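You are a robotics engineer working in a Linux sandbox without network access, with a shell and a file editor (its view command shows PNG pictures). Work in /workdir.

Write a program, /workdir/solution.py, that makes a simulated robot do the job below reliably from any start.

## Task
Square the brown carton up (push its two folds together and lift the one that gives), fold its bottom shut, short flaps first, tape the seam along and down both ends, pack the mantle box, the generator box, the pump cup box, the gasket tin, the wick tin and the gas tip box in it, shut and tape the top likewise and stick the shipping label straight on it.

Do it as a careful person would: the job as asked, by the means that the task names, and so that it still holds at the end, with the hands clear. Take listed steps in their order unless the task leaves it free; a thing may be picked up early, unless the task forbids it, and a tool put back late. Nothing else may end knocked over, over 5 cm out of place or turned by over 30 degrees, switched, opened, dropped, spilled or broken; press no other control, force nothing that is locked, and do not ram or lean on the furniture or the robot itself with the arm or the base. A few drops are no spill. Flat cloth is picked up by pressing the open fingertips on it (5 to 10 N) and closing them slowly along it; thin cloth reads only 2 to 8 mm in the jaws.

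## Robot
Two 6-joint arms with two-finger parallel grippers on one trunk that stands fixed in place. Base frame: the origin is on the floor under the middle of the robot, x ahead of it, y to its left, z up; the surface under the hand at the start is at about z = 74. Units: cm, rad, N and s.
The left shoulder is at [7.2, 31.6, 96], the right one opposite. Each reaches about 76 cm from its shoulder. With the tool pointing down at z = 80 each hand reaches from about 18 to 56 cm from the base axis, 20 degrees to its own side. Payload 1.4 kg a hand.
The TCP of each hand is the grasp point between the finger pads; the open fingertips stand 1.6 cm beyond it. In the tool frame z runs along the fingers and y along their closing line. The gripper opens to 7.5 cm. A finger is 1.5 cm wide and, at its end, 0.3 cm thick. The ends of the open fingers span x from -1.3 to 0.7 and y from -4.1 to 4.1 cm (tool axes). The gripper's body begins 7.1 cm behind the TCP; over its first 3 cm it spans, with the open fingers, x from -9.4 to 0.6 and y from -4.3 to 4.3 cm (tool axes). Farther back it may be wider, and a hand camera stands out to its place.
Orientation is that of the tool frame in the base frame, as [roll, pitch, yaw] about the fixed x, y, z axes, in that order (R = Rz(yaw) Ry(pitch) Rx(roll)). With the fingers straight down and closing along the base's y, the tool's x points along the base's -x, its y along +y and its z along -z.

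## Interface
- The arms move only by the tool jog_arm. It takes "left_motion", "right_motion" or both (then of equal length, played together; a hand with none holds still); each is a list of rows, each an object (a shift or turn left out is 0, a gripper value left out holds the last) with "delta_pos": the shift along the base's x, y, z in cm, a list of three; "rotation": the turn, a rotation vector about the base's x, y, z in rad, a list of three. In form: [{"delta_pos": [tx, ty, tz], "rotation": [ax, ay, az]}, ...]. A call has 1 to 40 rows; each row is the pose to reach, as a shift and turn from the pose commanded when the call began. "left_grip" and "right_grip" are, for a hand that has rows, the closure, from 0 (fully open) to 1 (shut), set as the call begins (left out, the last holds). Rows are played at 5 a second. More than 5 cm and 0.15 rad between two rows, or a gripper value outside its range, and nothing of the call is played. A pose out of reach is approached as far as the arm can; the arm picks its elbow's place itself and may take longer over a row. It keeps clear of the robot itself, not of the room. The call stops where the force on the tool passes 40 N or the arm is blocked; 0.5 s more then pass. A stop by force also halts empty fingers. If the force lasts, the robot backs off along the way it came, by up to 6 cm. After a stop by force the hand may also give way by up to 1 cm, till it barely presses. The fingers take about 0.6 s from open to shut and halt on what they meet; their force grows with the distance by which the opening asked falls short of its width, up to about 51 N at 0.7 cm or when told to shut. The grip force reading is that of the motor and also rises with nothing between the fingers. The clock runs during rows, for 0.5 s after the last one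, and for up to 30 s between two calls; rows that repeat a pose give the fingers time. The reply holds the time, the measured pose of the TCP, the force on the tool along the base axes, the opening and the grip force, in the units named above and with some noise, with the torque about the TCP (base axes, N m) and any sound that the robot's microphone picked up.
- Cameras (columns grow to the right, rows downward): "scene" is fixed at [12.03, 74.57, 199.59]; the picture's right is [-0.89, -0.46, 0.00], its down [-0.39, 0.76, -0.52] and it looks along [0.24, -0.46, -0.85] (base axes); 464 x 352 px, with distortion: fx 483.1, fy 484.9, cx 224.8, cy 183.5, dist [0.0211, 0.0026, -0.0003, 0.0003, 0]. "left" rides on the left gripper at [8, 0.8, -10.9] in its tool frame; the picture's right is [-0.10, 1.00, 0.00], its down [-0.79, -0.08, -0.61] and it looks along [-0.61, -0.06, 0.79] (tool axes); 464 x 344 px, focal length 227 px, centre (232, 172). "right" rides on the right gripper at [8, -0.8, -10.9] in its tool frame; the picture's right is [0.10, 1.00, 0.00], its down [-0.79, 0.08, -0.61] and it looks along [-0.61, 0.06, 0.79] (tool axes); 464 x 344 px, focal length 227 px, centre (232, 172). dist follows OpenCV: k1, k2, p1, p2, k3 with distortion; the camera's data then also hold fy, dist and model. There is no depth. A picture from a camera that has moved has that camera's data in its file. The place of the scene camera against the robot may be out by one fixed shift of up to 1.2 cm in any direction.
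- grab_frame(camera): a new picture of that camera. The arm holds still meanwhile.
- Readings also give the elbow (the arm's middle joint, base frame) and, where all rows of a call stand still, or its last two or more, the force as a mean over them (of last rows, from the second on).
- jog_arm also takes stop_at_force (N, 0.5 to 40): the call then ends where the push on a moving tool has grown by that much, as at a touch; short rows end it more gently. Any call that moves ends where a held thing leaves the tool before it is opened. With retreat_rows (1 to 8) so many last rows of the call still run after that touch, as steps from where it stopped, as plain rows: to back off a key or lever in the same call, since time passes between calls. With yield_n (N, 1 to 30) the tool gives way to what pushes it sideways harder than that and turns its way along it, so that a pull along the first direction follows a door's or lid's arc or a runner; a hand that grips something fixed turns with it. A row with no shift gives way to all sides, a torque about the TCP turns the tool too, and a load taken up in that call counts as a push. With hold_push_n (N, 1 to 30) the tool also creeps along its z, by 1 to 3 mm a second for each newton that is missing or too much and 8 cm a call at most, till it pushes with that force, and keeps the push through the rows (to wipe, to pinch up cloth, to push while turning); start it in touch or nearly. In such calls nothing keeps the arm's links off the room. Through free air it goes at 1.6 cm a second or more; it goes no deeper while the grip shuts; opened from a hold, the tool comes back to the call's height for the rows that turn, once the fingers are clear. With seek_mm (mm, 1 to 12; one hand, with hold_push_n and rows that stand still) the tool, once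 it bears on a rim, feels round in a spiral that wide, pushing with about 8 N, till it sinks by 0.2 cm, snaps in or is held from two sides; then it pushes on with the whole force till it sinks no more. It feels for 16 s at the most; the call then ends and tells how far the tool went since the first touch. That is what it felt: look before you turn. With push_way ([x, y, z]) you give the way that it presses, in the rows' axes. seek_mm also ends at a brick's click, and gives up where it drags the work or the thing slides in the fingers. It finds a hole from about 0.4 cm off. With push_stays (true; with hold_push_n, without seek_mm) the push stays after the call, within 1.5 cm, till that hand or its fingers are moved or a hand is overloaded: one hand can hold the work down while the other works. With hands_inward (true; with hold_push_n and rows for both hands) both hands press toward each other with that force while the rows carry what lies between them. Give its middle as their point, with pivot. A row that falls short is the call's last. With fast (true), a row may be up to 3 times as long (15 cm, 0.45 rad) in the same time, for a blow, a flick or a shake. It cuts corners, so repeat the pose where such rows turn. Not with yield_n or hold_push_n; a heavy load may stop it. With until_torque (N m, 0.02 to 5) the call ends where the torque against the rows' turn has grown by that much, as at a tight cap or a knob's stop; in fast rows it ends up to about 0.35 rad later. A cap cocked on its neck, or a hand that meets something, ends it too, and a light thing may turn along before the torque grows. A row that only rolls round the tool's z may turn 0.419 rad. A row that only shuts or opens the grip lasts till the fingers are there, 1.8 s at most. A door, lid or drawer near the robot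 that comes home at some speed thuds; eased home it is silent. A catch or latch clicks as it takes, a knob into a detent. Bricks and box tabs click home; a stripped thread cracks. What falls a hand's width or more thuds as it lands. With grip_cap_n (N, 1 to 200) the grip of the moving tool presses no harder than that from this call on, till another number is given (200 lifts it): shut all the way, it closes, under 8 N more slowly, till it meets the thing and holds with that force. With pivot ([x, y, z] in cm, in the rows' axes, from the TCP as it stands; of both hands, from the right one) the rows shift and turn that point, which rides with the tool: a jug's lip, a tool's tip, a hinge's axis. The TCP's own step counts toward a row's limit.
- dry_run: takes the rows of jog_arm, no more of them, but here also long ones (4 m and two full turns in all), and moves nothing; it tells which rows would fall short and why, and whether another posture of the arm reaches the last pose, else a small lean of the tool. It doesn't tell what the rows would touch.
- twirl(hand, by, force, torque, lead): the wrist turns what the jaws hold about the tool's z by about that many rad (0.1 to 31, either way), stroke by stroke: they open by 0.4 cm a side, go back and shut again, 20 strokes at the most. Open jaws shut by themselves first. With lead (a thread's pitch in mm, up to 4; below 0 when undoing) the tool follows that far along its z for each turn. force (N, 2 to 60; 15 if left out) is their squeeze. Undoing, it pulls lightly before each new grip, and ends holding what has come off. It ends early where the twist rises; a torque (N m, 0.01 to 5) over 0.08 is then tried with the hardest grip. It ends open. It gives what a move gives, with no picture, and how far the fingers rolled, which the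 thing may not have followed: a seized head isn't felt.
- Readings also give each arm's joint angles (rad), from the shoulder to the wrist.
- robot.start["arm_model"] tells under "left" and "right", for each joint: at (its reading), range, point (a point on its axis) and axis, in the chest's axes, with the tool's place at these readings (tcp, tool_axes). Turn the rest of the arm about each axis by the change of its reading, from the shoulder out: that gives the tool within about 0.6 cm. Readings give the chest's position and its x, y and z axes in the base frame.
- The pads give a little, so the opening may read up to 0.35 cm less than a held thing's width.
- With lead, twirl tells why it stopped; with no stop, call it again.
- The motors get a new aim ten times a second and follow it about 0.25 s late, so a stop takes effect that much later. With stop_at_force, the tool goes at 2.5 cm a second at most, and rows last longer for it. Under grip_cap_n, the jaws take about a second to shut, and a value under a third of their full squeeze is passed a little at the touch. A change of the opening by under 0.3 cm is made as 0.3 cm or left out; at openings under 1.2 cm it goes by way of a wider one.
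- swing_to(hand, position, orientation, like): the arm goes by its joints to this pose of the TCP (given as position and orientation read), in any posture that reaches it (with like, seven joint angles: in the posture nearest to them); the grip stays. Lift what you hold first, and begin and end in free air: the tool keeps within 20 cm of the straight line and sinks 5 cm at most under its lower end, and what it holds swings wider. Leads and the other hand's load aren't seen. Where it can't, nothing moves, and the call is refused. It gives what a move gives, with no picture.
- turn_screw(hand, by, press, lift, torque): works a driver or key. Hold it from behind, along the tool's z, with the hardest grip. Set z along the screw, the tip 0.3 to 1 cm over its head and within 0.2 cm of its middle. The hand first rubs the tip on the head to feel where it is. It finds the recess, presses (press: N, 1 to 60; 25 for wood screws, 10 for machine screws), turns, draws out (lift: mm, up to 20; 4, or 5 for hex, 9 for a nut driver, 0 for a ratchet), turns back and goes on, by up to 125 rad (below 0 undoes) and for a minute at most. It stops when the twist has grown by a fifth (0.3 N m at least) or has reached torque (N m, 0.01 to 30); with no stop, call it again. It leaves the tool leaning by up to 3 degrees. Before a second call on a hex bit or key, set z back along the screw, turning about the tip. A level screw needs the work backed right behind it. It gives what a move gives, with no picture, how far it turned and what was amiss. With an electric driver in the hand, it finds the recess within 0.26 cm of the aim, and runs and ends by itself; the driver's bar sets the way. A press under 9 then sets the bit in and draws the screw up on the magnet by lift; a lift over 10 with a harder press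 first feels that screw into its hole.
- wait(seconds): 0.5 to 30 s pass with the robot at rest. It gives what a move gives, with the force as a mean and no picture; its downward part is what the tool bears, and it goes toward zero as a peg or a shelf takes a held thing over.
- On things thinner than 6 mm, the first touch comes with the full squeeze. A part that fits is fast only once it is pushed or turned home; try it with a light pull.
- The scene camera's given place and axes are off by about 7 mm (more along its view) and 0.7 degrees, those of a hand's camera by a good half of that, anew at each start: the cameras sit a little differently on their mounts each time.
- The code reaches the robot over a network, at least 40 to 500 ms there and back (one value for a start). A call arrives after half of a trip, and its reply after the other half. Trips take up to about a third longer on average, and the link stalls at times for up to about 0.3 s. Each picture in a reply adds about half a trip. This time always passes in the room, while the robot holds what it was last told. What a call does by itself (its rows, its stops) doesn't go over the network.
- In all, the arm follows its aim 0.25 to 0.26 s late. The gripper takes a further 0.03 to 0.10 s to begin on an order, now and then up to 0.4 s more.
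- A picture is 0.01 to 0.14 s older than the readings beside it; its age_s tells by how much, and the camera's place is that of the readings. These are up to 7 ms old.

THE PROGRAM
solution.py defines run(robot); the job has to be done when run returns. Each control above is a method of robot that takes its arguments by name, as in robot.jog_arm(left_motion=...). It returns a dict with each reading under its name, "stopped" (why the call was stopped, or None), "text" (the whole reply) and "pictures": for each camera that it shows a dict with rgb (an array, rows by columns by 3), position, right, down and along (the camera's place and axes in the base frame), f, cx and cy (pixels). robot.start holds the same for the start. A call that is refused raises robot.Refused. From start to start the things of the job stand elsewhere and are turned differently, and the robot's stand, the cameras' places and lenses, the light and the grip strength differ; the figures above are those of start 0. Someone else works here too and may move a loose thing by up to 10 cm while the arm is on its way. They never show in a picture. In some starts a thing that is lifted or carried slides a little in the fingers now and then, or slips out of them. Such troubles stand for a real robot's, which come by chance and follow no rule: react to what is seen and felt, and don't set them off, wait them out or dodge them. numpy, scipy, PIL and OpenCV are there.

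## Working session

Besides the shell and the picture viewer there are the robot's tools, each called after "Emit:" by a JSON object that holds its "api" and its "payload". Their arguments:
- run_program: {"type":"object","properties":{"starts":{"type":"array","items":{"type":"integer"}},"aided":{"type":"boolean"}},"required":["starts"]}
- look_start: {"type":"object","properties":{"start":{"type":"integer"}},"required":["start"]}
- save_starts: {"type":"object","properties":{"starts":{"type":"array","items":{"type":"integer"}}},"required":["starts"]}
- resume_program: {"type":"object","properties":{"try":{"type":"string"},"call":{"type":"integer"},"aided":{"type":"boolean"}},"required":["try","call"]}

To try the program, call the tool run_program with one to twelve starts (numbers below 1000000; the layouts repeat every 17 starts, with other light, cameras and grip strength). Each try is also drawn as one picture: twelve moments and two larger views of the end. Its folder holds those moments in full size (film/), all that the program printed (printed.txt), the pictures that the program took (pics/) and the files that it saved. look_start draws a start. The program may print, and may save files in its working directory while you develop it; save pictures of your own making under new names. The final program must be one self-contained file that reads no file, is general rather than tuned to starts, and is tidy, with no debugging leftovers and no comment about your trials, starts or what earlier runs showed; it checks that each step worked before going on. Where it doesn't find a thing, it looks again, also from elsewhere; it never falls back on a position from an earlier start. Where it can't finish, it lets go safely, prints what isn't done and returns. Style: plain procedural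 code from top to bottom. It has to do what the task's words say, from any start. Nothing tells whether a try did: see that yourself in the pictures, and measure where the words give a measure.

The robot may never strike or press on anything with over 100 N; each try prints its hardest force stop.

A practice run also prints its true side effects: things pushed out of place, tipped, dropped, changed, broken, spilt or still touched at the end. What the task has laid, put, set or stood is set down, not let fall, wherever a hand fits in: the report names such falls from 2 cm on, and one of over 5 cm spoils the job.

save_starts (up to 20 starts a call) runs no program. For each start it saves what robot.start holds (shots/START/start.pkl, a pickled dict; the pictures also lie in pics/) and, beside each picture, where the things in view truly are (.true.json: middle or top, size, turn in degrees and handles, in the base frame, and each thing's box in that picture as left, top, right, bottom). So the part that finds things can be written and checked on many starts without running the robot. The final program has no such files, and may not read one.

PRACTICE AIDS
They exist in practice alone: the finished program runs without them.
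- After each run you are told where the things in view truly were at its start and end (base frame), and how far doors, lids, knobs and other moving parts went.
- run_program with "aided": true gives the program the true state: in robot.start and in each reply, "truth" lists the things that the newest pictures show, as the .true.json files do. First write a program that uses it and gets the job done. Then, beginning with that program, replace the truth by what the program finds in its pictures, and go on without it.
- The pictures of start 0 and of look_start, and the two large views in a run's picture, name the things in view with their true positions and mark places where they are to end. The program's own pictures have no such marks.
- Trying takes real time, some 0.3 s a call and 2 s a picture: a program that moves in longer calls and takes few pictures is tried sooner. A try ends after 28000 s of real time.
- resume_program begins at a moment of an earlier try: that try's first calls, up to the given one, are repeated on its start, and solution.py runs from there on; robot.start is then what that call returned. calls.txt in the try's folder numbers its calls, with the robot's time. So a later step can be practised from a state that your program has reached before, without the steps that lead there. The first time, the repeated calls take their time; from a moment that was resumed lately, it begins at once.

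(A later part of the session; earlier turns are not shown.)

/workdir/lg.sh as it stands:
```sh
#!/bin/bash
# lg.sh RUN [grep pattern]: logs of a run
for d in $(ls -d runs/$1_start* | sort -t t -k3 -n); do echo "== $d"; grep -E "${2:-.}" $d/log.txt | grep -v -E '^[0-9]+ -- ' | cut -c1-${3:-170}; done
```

Emit:
{"api": "run_program", "payload": {"starts": [1,12,27,0], "aided": true}}

```text
start 1: the program ran to its end; ended at 251 s after 101 calls; force stops 0; side effects: none; picture: runs/119_start1/film.png
truly, at the start (base frame, cm): brown carton middle [51.4, 10.1, 74.2], turned -88.0 degrees; mantle box middle [43.4, 39.2, 76.7], turned 67.0 degrees; brown carton inside top [46.9, 9.9, 81.8], turned -88.0 degrees; generator box middle [63.7, 32.1, 76.4], turned 68.0 degrees; pump cup box middle [47.1, 49.1, 76.6], turned 72.0 degrees; gasket tin middle [53.0, 35.1, 76.4], turned 67.0 degrees; wick tin middle [56.9, 45.4, 76.8], turned 72.0 degrees; gas tip box middle [67.6, 42.4, 76.5], turned 72.0 degrees; shipping label middle [54.4, -39.9, 82.7], turned -89.0 degrees; brown carton back bottom flap middle [43.0, -5.2, 75.1], turned to 0.0 degrees (shut 90.0, open 0.0); brown carton front bottom flap middle [42.5, 9.8, 74.2], turned to 0.0 degrees (shut 90.0, open 0.0); brown carton left bottom flap middle [42.8, 13.3, 74.8], turned to 0.0 degrees (shut 90.0, open 0.0); brown carton back wall middle [51.9, -4.9, 75.1], turned to 178.0 degrees (shut 90.0, open 0.0); brown carton left wall middle [51.3, 13.6, 74.8], turned to 2.0 degrees (shut 90.0, open 0.0); brown carton back top flap middle [60.7, -4.7, 75.1], turned to 0.0 degrees (shut 90.0, open 0.0); red tape gun middle [53.5, -24.4, 78.1], turned 1.0 degrees
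truly, at the end (base frame, cm): brown carton middle [45.4, 5.4, 86.6], turned -168.0 degrees; mantle box middle [43.4, 39.2, 76.7], turned 67.0 degrees; brown carton inside top [47.0, -2.1, 91.1], turned -168.0 degrees; generator box middle [63.7, 32.1, 76.4], turned 68.0 degrees; pump cup box middle [47.1, 49.1, 76.6], turned 72.0 degrees; gasket tin middle [53.0, 35.1, 76.4], turned 67.0 degrees; wick tin middle [56.9, 45.4, 76.8], turned 72.0 degrees; gas tip box middle [67.6, 42.4, 76.5], turned 72.0 degrees; shipping label middle [54.4, -39.9, 82.7], turned -89.0 degrees; brown carton right bottom flap middle [36.6, -4.3, 95.1], turned to 1.4 degrees (shut 90.0, open 0.0); brown carton front bottom flap middle [45.4, 5.3, 95.5], turned to 1.5 degrees (shut 90.0, open 0.0); brown carton back bottom flap middle [49.6, -9.8, 95.5], turned to -7.4 degrees (shut 90.0, open 0.0); brown carton right wall middle [36.5, -4.4, 86.6], turned to 93.4 degrees (shut 90.0, open 0.0); brown carton back wall middle [49.5, -9.4, 86.6], turned to 86.6 degrees (shut 90.0, open 0.0); brown carton left bottom flap middle [54.9, -0.5, 92.7], turned to 68.5 degrees (shut 90.0, open 0.0); brown carton left wall middle [58.3, 0.4, 86.6], turned to 93.4 degrees (shut 90.0, open 0.0)
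truly, parts that move: brown carton back bottom flap turns from 90 (shut) to 0 (open) degrees: 0 at the start, -11.6 to 0 on the way, -7.4 at the end; brown carton front bottom flap turns from 90 (shut) to 0 (open) degrees: 0 at the start, -0.1 to 13.3 on the way, 1.5 at the end; brown carton left bottom flap turns from 90 (shut) to 0 (open) degrees: 0 at the start, 0 to 126.9 on the way, 68.5 at the end; brown carton back wall turns from 90 (shut) to 0 (open) degrees: 178 at the start, 45 to 178 on the way, 86.6 at the end; brown carton left wall turns from 90 (shut) to 0 (open) degrees: 2 at the start, 2 to 135 on the way, 93.4 at the end; brown carton back top flap turns from 90 (shut) to 0 (open) degrees: 0 at the start, -1.2 to 0 on the way, -1.2 at the end; brown carton left top flap turns from 90 (shut) to 0 (open) degrees: 0 at the start, -1.6 to 0 on the way, -1.2 at the end; brown carton front top flap turns from 90 (shut) to 0 (open) degrees: 0 at the start, 0 to 2.1 on the way, 1.2 at the end
FAILED fold_flaps 101 Trouble('a pose is out of reach') move:298 < swing:369 < lead:1025 < w:5 < carry_to:1037

start 12: the program ran to its end; ended at 533 s after 201 calls; force stops 0; side effects: none; picture: runs/119_start12/film.png
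truly, at the start (base frame, cm): brown carton middle [48.1, 15.7, 74.2], turned -61.0 degrees; mantle box middle [52.2, 62.1, 76.7], turned -33.0 degrees; brown carton inside top [44.3, 13.5, 81.8], turned -61.0 degrees; generator box middle [41.5, 43.4, 76.4], turned -33.0 degrees; pump cup box middle [61.2, 56.7, 76.6], turned -29.0 degrees; gasket tin middle [46.3, 53.3, 76.4], turned -33.0 degrees; wick tin middle [55.8, 47.7, 76.8], turned -29.0 degrees; gas tip box middle [51.0, 37.7, 76.5], turned -28.0 degrees; shipping label middle [50.8, -36.5, 82.7], turned -86.0 degrees; brown carton left bottom flap middle [39.0, 14.6, 74.8], turned to 0.0 degrees (shut 90.0, open 0.0); brown carton front bottom flap middle [40.4, 11.3, 74.2], turned to 0.0 degrees (shut 90.0, open 0.0); brown carton back bottom flap middle [47.7, -1.8, 75.1], turned to 0.0 degrees (shut 90.0, open 0.0); brown carton left wall middle [46.4, 18.7, 74.8], turned to 2.0 degrees (shut 90.0, open 0.0); brown carton back wall middle [55.5, 2.6, 75.1], turned to 178.0 degrees (shut 90.0, open 0.0); brown carton left top flap middle [53.8, 22.9, 74.8], turned to 0.0 degrees (shut 90.0, open 0.0); red tape gun middle [49.1, -21.1, 78.1], turned 4.0 degrees
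truly, at the end (base frame, cm): brown carton middle [43.7, 2.0, 86.6], turned -175.0 degrees; mantle box middle [52.2, 62.1, 76.7], turned -33.0 degrees; brown carton inside top [44.4, -5.6, 91.1], turned -175.0 degrees; generator box middle [41.5, 43.4, 76.4], turned -33.0 degrees; pump cup box middle [61.2, 56.7, 76.6], turned -29.0 degrees; gasket tin middle [46.3, 53.3, 76.4], turned -33.0 degrees; wick tin middle [55.8, 47.7, 76.8], turned -29.0 degrees; gas tip box middle [51.0, 37.7, 76.5], turned -28.0 degrees; shipping label middle [50.8, -36.5, 82.7], turned -86.0 degrees; brown carton right bottom flap middle [33.9, -6.5, 95.1], turned to 1.2 degrees (shut 90.0, open 0.0); brown carton front bottom flap middle [43.8, 1.4, 95.5], turned to 10.0 degrees (shut 90.0, open 0.0); brown carton back bottom flap middle [46.3, -13.5, 95.5], turned to -6.6 degrees (shut 90.0, open 0.0); brown carton right wall middle [33.9, -6.5, 86.6], turned to 94.5 degrees (shut 90.0, open 0.0); brown carton back wall middle [46.3, -13.1, 86.6], turned to 85.5 degrees (shut 90.0, open 0.0); brown carton left bottom flap middle [52.7, -5.1, 92.8], turned to 68.0 degrees (shut 90.0, open 0.0); brown carton right top flap middle [33.9, -6.5, 78.2], turned to 0.9 degrees (shut 90.0, open 0.0)
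truly, parts that move: brown carton left bottom flap turns from 90 (shut) to 0 (open) degrees: 0 at the start, 0 to 125.4 on the way, 68 at the end; brown carton front bottom flap turns from 90 (shut) to 0 (open) degrees: 0 at the start, -0.3 to 22 on the way, 10 at the end; brown carton back bottom flap turns from 90 (shut) to 0 (open) degrees: 0 at the start, -11.8 to 0 on the way, -6.6 at the end; brown carton left wall turns from 90 (shut) to 0 (open) degrees: 2 at the start, 2 to 135 on the way, 94.5 at the end; brown carton back wall turns from 90 (shut) to 0 (open) degrees: 178 at the start, 45 to 178 on the way, 85.5 at the end; brown carton left top flap turns from 90 (shut) to 0 (open) degrees: 0 at the start, -1.3 to 0 on the way, -1 at the end; brown carton front top flap turns from 90 (shut) to 0 (open) degrees: 0 at the start, 0 to 1.8 on the way, 1.4 at the end; brown carton back top flap turns from 90 (shut) to 0 (open) degrees: 0 at the start, -1.2 to 0 on the way, -1 at the end
FAILED fold_flaps 201 Trouble('the flaps do not fold') fold_flaps:1140

start 27: the program ran to its end; ended at 263 s after 117 calls; force stops 0; side effects: none; picture: runs/119_start27/film.png
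truly, at the start (base frame, cm): brown carton middle [45.4, -5.9, 74.2], turned -86.0 degrees; mantle box middle [56.6, 14.4, 76.7], turned -172.0 degrees; brown carton inside top [40.9, -6.2, 81.8], turned -86.0 degrees; generator box middle [52.2, 35.5, 76.4], turned -171.0 degrees; pump cup box middle [46.3, 12.5, 76.6], turned -167.0 degrees; gasket tin middle [55.2, 24.8, 76.4], turned -172.0 degrees; wick tin middle [44.4, 22.8, 76.8], turned -167.0 degrees; gas tip box middle [41.4, 33.5, 76.5], turned -167.0 degrees; shipping label middle [52.7, -56.0, 82.7], turned -89.0 degrees; brown carton front bottom flap middle [36.5, -6.5, 74.2], turned to 0.0 degrees (shut 90.0, open 0.0); copper reserve cap middle [42.5, 56.2, 76.1], turned -90.0 degrees; brown carton back bottom flap middle [37.5, -21.5, 75.1], turned to 0.0 degrees (shut 90.0, open 0.0); brown carton left bottom flap middle [36.7, -3.0, 74.8], turned to 0.0 degrees (shut 90.0, open 0.0); winged air valve middle [42.5, 63.3, 76.2], turned -90.0 degrees; brown carton left wall middle [45.2, -2.4, 74.8], turned to 2.0 degrees (shut 90.0, open 0.0); brown carton back wall middle [46.4, -20.9, 75.1], turned to 178.0 degrees (shut 90.0, open 0.0)
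truly, at the end (base frame, cm): brown carton middle [51.4, 6.3, 86.6], turned -169.0 degrees; mantle box middle [56.6, 14.4, 76.7], turned -172.0 degrees; brown carton inside top [52.9, -1.2, 91.1], turned -169.0 degrees; generator box middle [52.2, 35.5, 76.4], turned -171.0 degrees; pump cup box middle [46.3, 12.5, 76.6], turned -167.0 degrees; gasket tin middle [55.2, 24.8, 76.4], turned -172.0 degrees; wick tin middle [44.4, 22.8, 76.8], turned -167.0 degrees; gas tip box middle [41.4, 33.5, 76.5], turned -167.0 degrees; shipping label middle [52.7, -56.0, 82.7], turned -89.0 degrees; brown carton right bottom flap middle [41.6, -3.3, 95.1], turned to 1.3 degrees (shut 90.0, open 0.0); brown carton front bottom flap middle [51.4, 6.4, 95.5], turned to -1.0 degrees (shut 90.0, open 0.0); brown carton back bottom flap middle [53.6, -8.9, 95.5], turned to -0.9 degrees (shut 90.0, open 0.0); brown carton right wall middle [41.5, -3.4, 86.6], turned to 86.9 degrees (shut 90.0, open 0.0); brown carton left bottom flap middle [60.0, 0.3, 92.8], turned to 66.7 degrees (shut 90.0, open 0.0); brown carton back wall middle [53.5, -8.9, 86.6], turned to 93.1 degrees (shut 90.0, open 0.0); brown carton right top flap middle [41.6, -3.3, 78.2], turned to 1.0 degrees (shut 90.0, open 0.0)
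truly, parts that move: brown carton front bottom flap turns from 90 (shut) to 0 (open) degrees: 0 at the start, -1 to 10.3 on the way, -1 at the end; brown carton back bottom flap turns from 90 (shut) to 0 (open) degrees: 0 at the start, -6.6 to 4.5 on the way, -0.9 at the end; brown carton left bottom flap turns from 90 (shut) to 0 (open) degrees: 0 at the start, 0 to 123.6 on the way, 66.7 at the end; brown carton left wall turns from 90 (shut) to 0 (open) degrees: 2 at the start, 2 to 135 on the way, 86.9 at the end; brown carton back wall turns from 90 (shut) to 0 (open) degrees: 178 at the start, 45 to 178 on the way, 93.1 at the end; brown carton back top flap turns from 90 (shut) to 0 (open) degrees: 0 at the start, -0.6 to 0 on the way, -0.6 at the end; brown carton front top flap turns from 90 (shut) to 0 (open) degrees: 0 at the start, 0 to 1.3 on the way, 1.3 at the end; brown carton left top flap turns from 90 (shut) to 0 (open) degrees: 0 at the start, -1.3 to 0 on the way, -1.2 at the end
FAILED fold_flaps 117 Trouble('a pose is out of reach') move:298 < swing:369 < lead:1025 < w:5 < carry_to:1037

start 0: the program ran to its end; ended at 508 s after 213 calls; force stops 0; side effects: none; picture: runs/119_start0/film.png
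truly, at the start (base frame, cm): brown carton middle [40.6, 9.5, 74.2], turned -90.0 degrees; mantle box middle [56.5, 28.7, 76.7], turned 175.0 degrees; brown carton inside top [36.2, 9.5, 81.8], turned -90.0 degrees; generator box middle [57.2, 50.2, 76.4], turned 175.0 degrees; pump cup box middle [46.0, 29.3, 76.6], turned 179.0 degrees; gasket tin middle [57.6, 39.2, 76.4], turned 175.0 degrees; wick tin middle [46.6, 39.8, 76.8], turned 179.0 degrees; gas tip box middle [46.2, 50.8, 76.5], turned 179.0 degrees; shipping label middle [48.1, -40.1, 82.7], turned -91.0 degrees; brown carton back bottom flap middle [31.8, -5.5, 75.1], turned to 0.0 degrees (shut 90.0, open 0.0); brown carton front bottom flap middle [31.7, 9.5, 74.2], turned to 0.0 degrees (shut 90.0, open 0.0); brown carton left bottom flap middle [32.1, 13.0, 74.8], turned to 0.0 degrees (shut 90.0, open 0.0); brown carton back wall middle [40.7, -5.5, 75.1], turned to 178.0 degrees (shut 90.0, open 0.0); brown carton left wall middle [40.6, 13.0, 74.8], turned to 2.0 degrees (shut 90.0, open 0.0); brown carton back top flap middle [49.6, -5.5, 75.1], turned to 0.0 degrees (shut 90.0, open 0.0); brown carton front top flap middle [49.5, 9.5, 74.2], turned to 0.0 degrees (shut 90.0, open 0.0)
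truly, at the end (base frame, cm): brown carton middle [41.0, 0.6, 86.6], turned -170.0 degrees; mantle box middle [56.5, 28.7, 76.7], turned 175.0 degrees; brown carton inside top [42.4, -7.0, 91.1], turned -170.0 degrees; generator box middle [57.2, 50.2, 76.4], turned 175.0 degrees; pump cup box middle [46.0, 29.3, 76.6], turned 179.0 degrees; gasket tin middle [57.6, 39.2, 76.4], turned 175.0 degrees; wick tin middle [46.6, 39.8, 76.8], turned 179.0 degrees; gas tip box middle [46.2, 50.8, 76.5], turned 179.0 degrees; brown carton front bottom flap middle [41.0, 0.5, 95.5], turned to 1.3 degrees (shut 90.0, open 0.0); brown carton right bottom flap middle [31.8, -8.9, 95.1], turned to 1.4 degrees (shut 90.0, open 0.0); brown carton back bottom flap middle [44.5, -14.9, 95.5], turned to -6.6 degrees (shut 90.0, open 0.0); brown carton right wall middle [31.7, -9.0, 86.6], turned to 92.4 degrees (shut 90.0, open 0.0); brown carton left bottom flap middle [50.3, -5.7, 92.8], turned to 67.9 degrees (shut 90.0, open 0.0); brown carton back wall middle [44.4, -14.4, 86.6], turned to 87.6 degrees (shut 90.0, open 0.0); brown carton left wall middle [53.7, -4.9, 86.6], turned to 92.4 degrees (shut 90.0, open 0.0); brown carton right top flap middle [31.8, -8.9, 78.2], turned to 0.9 degrees (shut 90.0, open 0.0)
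truly, parts that move: brown carton back bottom flap turns from 90 (shut) to 0 (open) degrees: 0 at the start, -11.5 to 0.2 on the way, -6.6 at the end; brown carton front bottom flap turns from 90 (shut) to 0 (open) degrees: 0 at the start, -0.1 to 13.4 on the way, 1.3 at the end; brown carton left bottom flap turns from 90 (shut) to 0 (open) degrees: 0 at the start, 0 to 125.9 on the way, 67.9 at the end; brown carton back wall turns from 90 (shut) to 0 (open) degrees: 178 at the start, 45 to 178 on the way, 87.6 at the end; brown carton left wall turns from 90 (shut) to 0 (open) degrees: 2 at the start, 2 to 135 on the way, 92.4 at the end; brown carton back top flap turns from 90 (shut) to 0 (open) degrees: 0 at the start, -1.2 to 0 on the way, -1.2 at the end; brown carton front top flap turns from 90 (shut) to 0 (open) degrees: 0 at the start, 0 to 2 on the way, 1.1 at the end; brown carton left top flap turns from 90 (shut) to 0 (open) degrees: 0 at the start, -1.5 to 0 on the way, -1 at the end
FAILED fold_flaps 213 Trouble('the flaps do not fold') fold_flaps:1140
```

```bash
cd /workdir && ./lg.sh 119
```

```text
== runs/119_start0
39 flat [40.1 1.7 0.8] 0.44 true [40.7 2.0 0.0]
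47 flat [49.2 3.0 -0.2] 0.44 true [49.7 3.2 -1.0]
55 flat [49.6 3.0 -0.4] 0.44 true [50.1 3.3 -1.0]
78 carton [44.8 -6.6] [7 -10 -1 1 -1 -7] 0.22 true [44.8 -6.3] [6 -8 1 -0 0 -6] z86.6
78 > lead {'left': 1, 'right': 3}
87 carton [41.6 -6.2] [8 -2 -2 -1 -1 -7] 0.19 true [41.6 -6.0] [6 -0 -1 -0 0 -4] z86.6
87 > fold_far_flap 
94 carton [42.9 -6.4] [7 -4 67 -1 -0 -5] 0.22 true [42.8 -6.3] [5 -3 -1 68 -0 -4] z86.6
94 > fold_flap 1
101 carton [44.3 -7.3] [14 -0 66 3 1 -6] 0.24 true [44.6 -6.9] [12 4 1 68 1 -7] z86.6
101 > lead {'right': 3}
110 carton [42.1 -6.4] [6 -2 65 5 1 -4] 0.18 true [42.5 -6.3] [6 -3 1 68 1 -3] z86.6
110 > fold_flap 1
117 carton [43.4 -7.5] [13 0 65 2 2 -6] 0.25 true [43.7 -7.0] [11 4 1 68 2 -7] z86.6
117 > lead {'right': 3}
126 carton [42.1 -6.3] [5 -1 64 7 2 -5] 0.19 true [42.4 -6.5] [5 -2 1 68 1 -3] z86.6
126 > fold_flap 1
133 carton [43.5 -7.1] [11 -0 66 2 2 -8] 0.27 true [43.6 -7.0] [9 3 2 68 1 -7] z86.6
133 > lead {'right': 3}
142 carton [41.9 -6.6] [6 -1 65 6 2 -5] 0.19 true [42.3 -6.6] [6 -2 1 68 1 -3] z86.6
142 > fold_flap 1
149 carton [43.3 -7.4] [12 0 65 3 2 -7] 0.25 true [43.5 -7.1] [10 4 1 68 2 -7] z86.6
149 > lead {'right': 3}
158 carton [42.2 -6.6] [5 -1 65 6 1 -4] 0.19 true [42.5 -6.7] [5 -3 1 68 1 -3] z86.6
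158 > fold_flap 1
165 carton [43.4 -7.3] [12 -0 65 2 2 -7] 0.26 true [43.5 -7.1] [10 3 1 68 1 -7] z86.6
165 > lead {'right': 3}
174 carton [41.7 -6.3] [6 -2 66 5 2 -4] 0.17 true [41.9 -6.2] [5 -3 1 68 1 -3] z86.6
174 > fold_flap 1
181 carton [42.9 -7.5] [12 -0 66 2 2 -7] 0.26 true [43.1 -7.2] [10 3 1 68 1 -7] z86.6
181 > lead {'right': 3}
190 carton [42.0 -6.8] [6 -2 65 5 0 -3] 0.19 true [42.1 -6.6] [5 -2 1 68 1 -3] z86.6
190 > fold_flap 1
197 carton [44.0 -6.8] [7 -4 66 2 -1 -5] 0.23 true [44.0 -6.5] [5 -3 2 68 0 -7] z86.6
197 > lead {'right': 3}
206 carton [41.3 -6.4] [6 -5 66 3 1 -4] 0.22 true [41.4 -6.5] [6 -3 1 68 0 -3] z86.6
206 > fold_flap 1
213 carton [42.6 -7.2] [13 -2 66 3 1 -7] 0.25 true [42.6 -6.9] [10 2 1 68 1 -7] z86.6
213 FAILED Trouble('the flaps do not fold')
== runs/119_start1
39 flat [51.1 2.4 1.8] 0.41 true [51.6 2.6 2.0]
62 carton [50.1 -1.6] [6 -8 1 1 -2 -7] 0.22 true [50.1 -1.2] [6 -6 1 -0 0 -7] z86.6
62 > lead {'left': 1, 'right': 3}
71 carton [46.1 -1.3] [6 -1 0 -1 -2 -5] 0.18 true [46.2 -1.1] [6 0 -1 -0 0 -4] z86.6
71 > fold_far_flap 
78 carton [47.2 -1.6] [6 -4 69 -1 -2 -5] 0.22 true [47.3 -1.4] [6 -3 -1 69 -0 -4] z86.6
78 > fold_flap 1
81 ! stopped in row 31 (left hand): the arm was blocked (hand on something outside); the commanded pose is now the  
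85 carton [45.8 -3.5] [13 -1 68 2 -1 -7] 0.25 true [46.0 -3.1] [13 1 1 68 0 -7] z86.6
85 > lead {'right': 3}
94 carton [46.4 -1.6] [6 -3 69 3 -0 -5] 0.22 true [46.5 -1.4] [6 -1 1 68 0 -4] z86.6
94 > fold_flap 1
101 carton [47.3 -2.3] [14 -0 68 2 0 -8] 0.26 true [47.4 -2.0] [12 3 1 68 2 -7] z86.6
101 > lead {'left': 2}
101 FAILED Trouble('a pose is out of reach')
== runs/119_start12
39 flat [51.2 9.1 29.3] 0.44 true [51.8 9.1 29.0]
47 flat [51.9 7.9 1.8] 0.43 true [52.4 8.1 1.0]
70 carton [45.6 -4.2] [7 -14 0 2 0 -7] 0.22 true [45.5 -3.9] [6 -13 1 -0 0 -6] z86.6
70 > lead {'left': 1, 'right': 3}
79 carton [41.9 -3.7] [7 -1 -1 3 -0 -5] 0.17 true [41.8 -3.6] [6 -0 -1 -0 0 -3] z86.6
79 > fold_far_flap 
86 carton [43.6 -4.1] [6 -3 67 3 -0 -5] 0.23 true [43.5 -4.0] [5 -3 -1 68 -0 -3] z86.6
86 > fold_flap 1
93 carton [44.9 -5.0] [11 1 67 3 2 -7] 0.27 true [44.9 -4.8] [9 4 2 68 1 -6] z86.6
93 > lead {'right': 3}
102 carton [42.3 -3.4] [5 -0 66 6 2 -5] 0.19 true [42.6 -3.5] [5 -3 1 68 1 -4] z86.6
102 > fold_flap 1
109 carton [43.6 -3.8] [10 1 67 3 6 -7] 0.26 true [43.6 -3.5] [9 4 2 68 8 -7] z86.6
109 > fold_flap 1
116 carton [44.9 -4.5] [15 1 66 4 8 -6] 0.27 true [44.9 -4.0] [13 4 2 68 9 -6] z86.6
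116 > lead {'right': 3}
125 carton [42.7 -4.1] [5 -0 67 5 8 -3] 0.21 true [42.6 -3.9] [5 0 1 68 8 -3] z86.6
125 > fold_flap 1
132 carton [43.8 -4.4] [11 2 67 3 9 -7] 0.26 true [43.8 -4.2] [10 4 2 68 9 -7] z86.6
132 > fold_flap 1
139 carton [44.6 -4.6] [14 1 66 3 9 -7] 0.27 true [44.8 -4.2] [13 4 2 68 10 -7] z86.6
139 > lead {'right': 3}
148 carton [42.7 -3.9] [6 -0 67 4 7 -3] 0.21 true [42.6 -3.4] [5 0 1 68 8 -4] z86.6
148 > fold_flap 1
155 carton [43.1 -4.8] [12 -0 66 3 8 -5] 0.27 true [43.1 -4.4] [11 2 2 68 9 -6] z86.6
155 > lead {'right': 3}
164 carton [42.2 -4.1] [6 -1 66 5 8 -3] 0.25 true [42.4 -3.8] [6 1 1 68 9 -3] z86.6
164 > fold_flap 1
171 carton [43.5 -4.6] [11 2 67 3 9 -7] 0.26 true [43.5 -4.3] [10 4 2 68 10 -7] z86.6
171 > fold_flap 1
178 carton [44.7 -5.6] [8 2 66 3 10 -7] 0.26 true [44.7 -5.3] [6 4 1 68 10 -6] z86.6
178 > lead {'right': 3}
187 carton [42.6 -3.9] [4 1 67 5 7 -2] 0.22 true [42.6 -3.6] [6 1 1 68 9 -3] z86.6
187 > fold_flap 1
194 carton [43.5 -4.2] [10 2 67 3 9 -6] 0.27 true [43.6 -3.8] [8 4 2 68 10 -7] z86.6
194 > fold_flap 1
201 carton [44.9 -5.8] [7 2 66 4 9 -7] 0.26 true [45.0 -5.6] [5 4 1 68 10 -7] z86.6
201 FAILED Trouble('the flaps do not fold')
== runs/119_start27
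39 flat [45.4 -13.6 4.1] 0.44 true [45.9 -13.4 4.0]
47 flat [49.0 -13.6 -2.6] 0.40 true [49.6 -13.2 -2.0]
55 flat [49.9 -13.3 -1.0] 0.41 true [50.4 -12.9 -1.0]
78 carton [49.5 -2.9] [3 -14 1 0 0 -3] 0.19 true [49.5 -2.4] [2 -15 -0 0 0 -1] z86.6
78 > lead {'left': 1, 'right': 3}
87 carton [44.3 -2.9] [7 -0 -2 -1 1 -3] 0.11 true [44.5 -2.6] [6 0 -1 0 0 -1] z86.6
87 > fold_far_flap 
94 carton [46.0 -3.4] [6 -2 68 -1 1 -3] 0.22 true [46.0 -3.2] [5 -3 -1 67 0 -1] z86.6
94 > fold_flap 1
97 ! stopped in row 32 (left hand): the arm was blocked (hand on something outside); the commanded pose is now the  
101 carton [46.6 -4.8] [12 1 68 4 2 -3] 0.27 true [46.6 -4.6] [11 2 1 66 1 -2] z86.6
101 > lead {'right': 3}
110 carton [45.3 -2.8] [6 -0 66 5 2 -3] 0.23 true [45.8 -2.5] [5 -3 1 66 1 -1] z86.6
110 > fold_flap 1
117 carton [52.4 -1.6] [12 -3 68 48 -0 -1] 0.27 true [52.5 -1.3] [11 -3 1 67 -1 -1] z86.6
117 > lead {'right': 3}
117 FAILED Trouble('a pose is out of reach')
```

```bash
cd /workdir; ls; wc -l p/*.py job.py lib*.py
```

```text
__pycache__
an1.py
an10.py
an11.py
an12.py
an13.py
an14.py
an15.py
an16.py
an17.py
an18.py
an2.py
an3.py
an4.py
an5.py
an6.py
an7.py
an8.py
an9.py
build.py
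c0.py
c1.py
c2.py
c3.py
c4.py
c5.py
d1.py
dev.py
dry2.pkl
e1.png
e1.py
e10.py
e11.py
e12.py
e13.py
e14.py
e15.py
e16.py
e17.py
e2.png
e2.py
e20.py
e3.py
e30.png
e4.py
e45.png
e5.py
e6.py
e60.png
e7.py
e8.py
e9.py
extra.py
fake.py
fake_extra.py
fk.sh
h.png
h0.png
h1.png
j_cal.py
job.py
job_a.py
job_b.py
kin.py
lay.py
lg.py
lg.sh
lib0.py
lib1.py
lib2.py
mk.py
mk.sh
mont.py
mosaic.py
off.py
ov.py
p
par.sh
pics
rows.py
runs
shots
solution.py
start0
sub.py
t.py
t0.png
t1.png
t2.png
t2.py
t3.png
v
warp.py
  203 p/p1_geometry.py
  166 p/p2_motion.py
  163 p/p3_views.py
  172 p/p4_fit.py
   73 p/p5_things.py
  182 p/p6_job.py
  181 p/p7_fold.py
    3 p/pz_run.py
  359 job.py
   90 lib0.py
  137 lib1.py
   21 lib2.py
 1750 total
```

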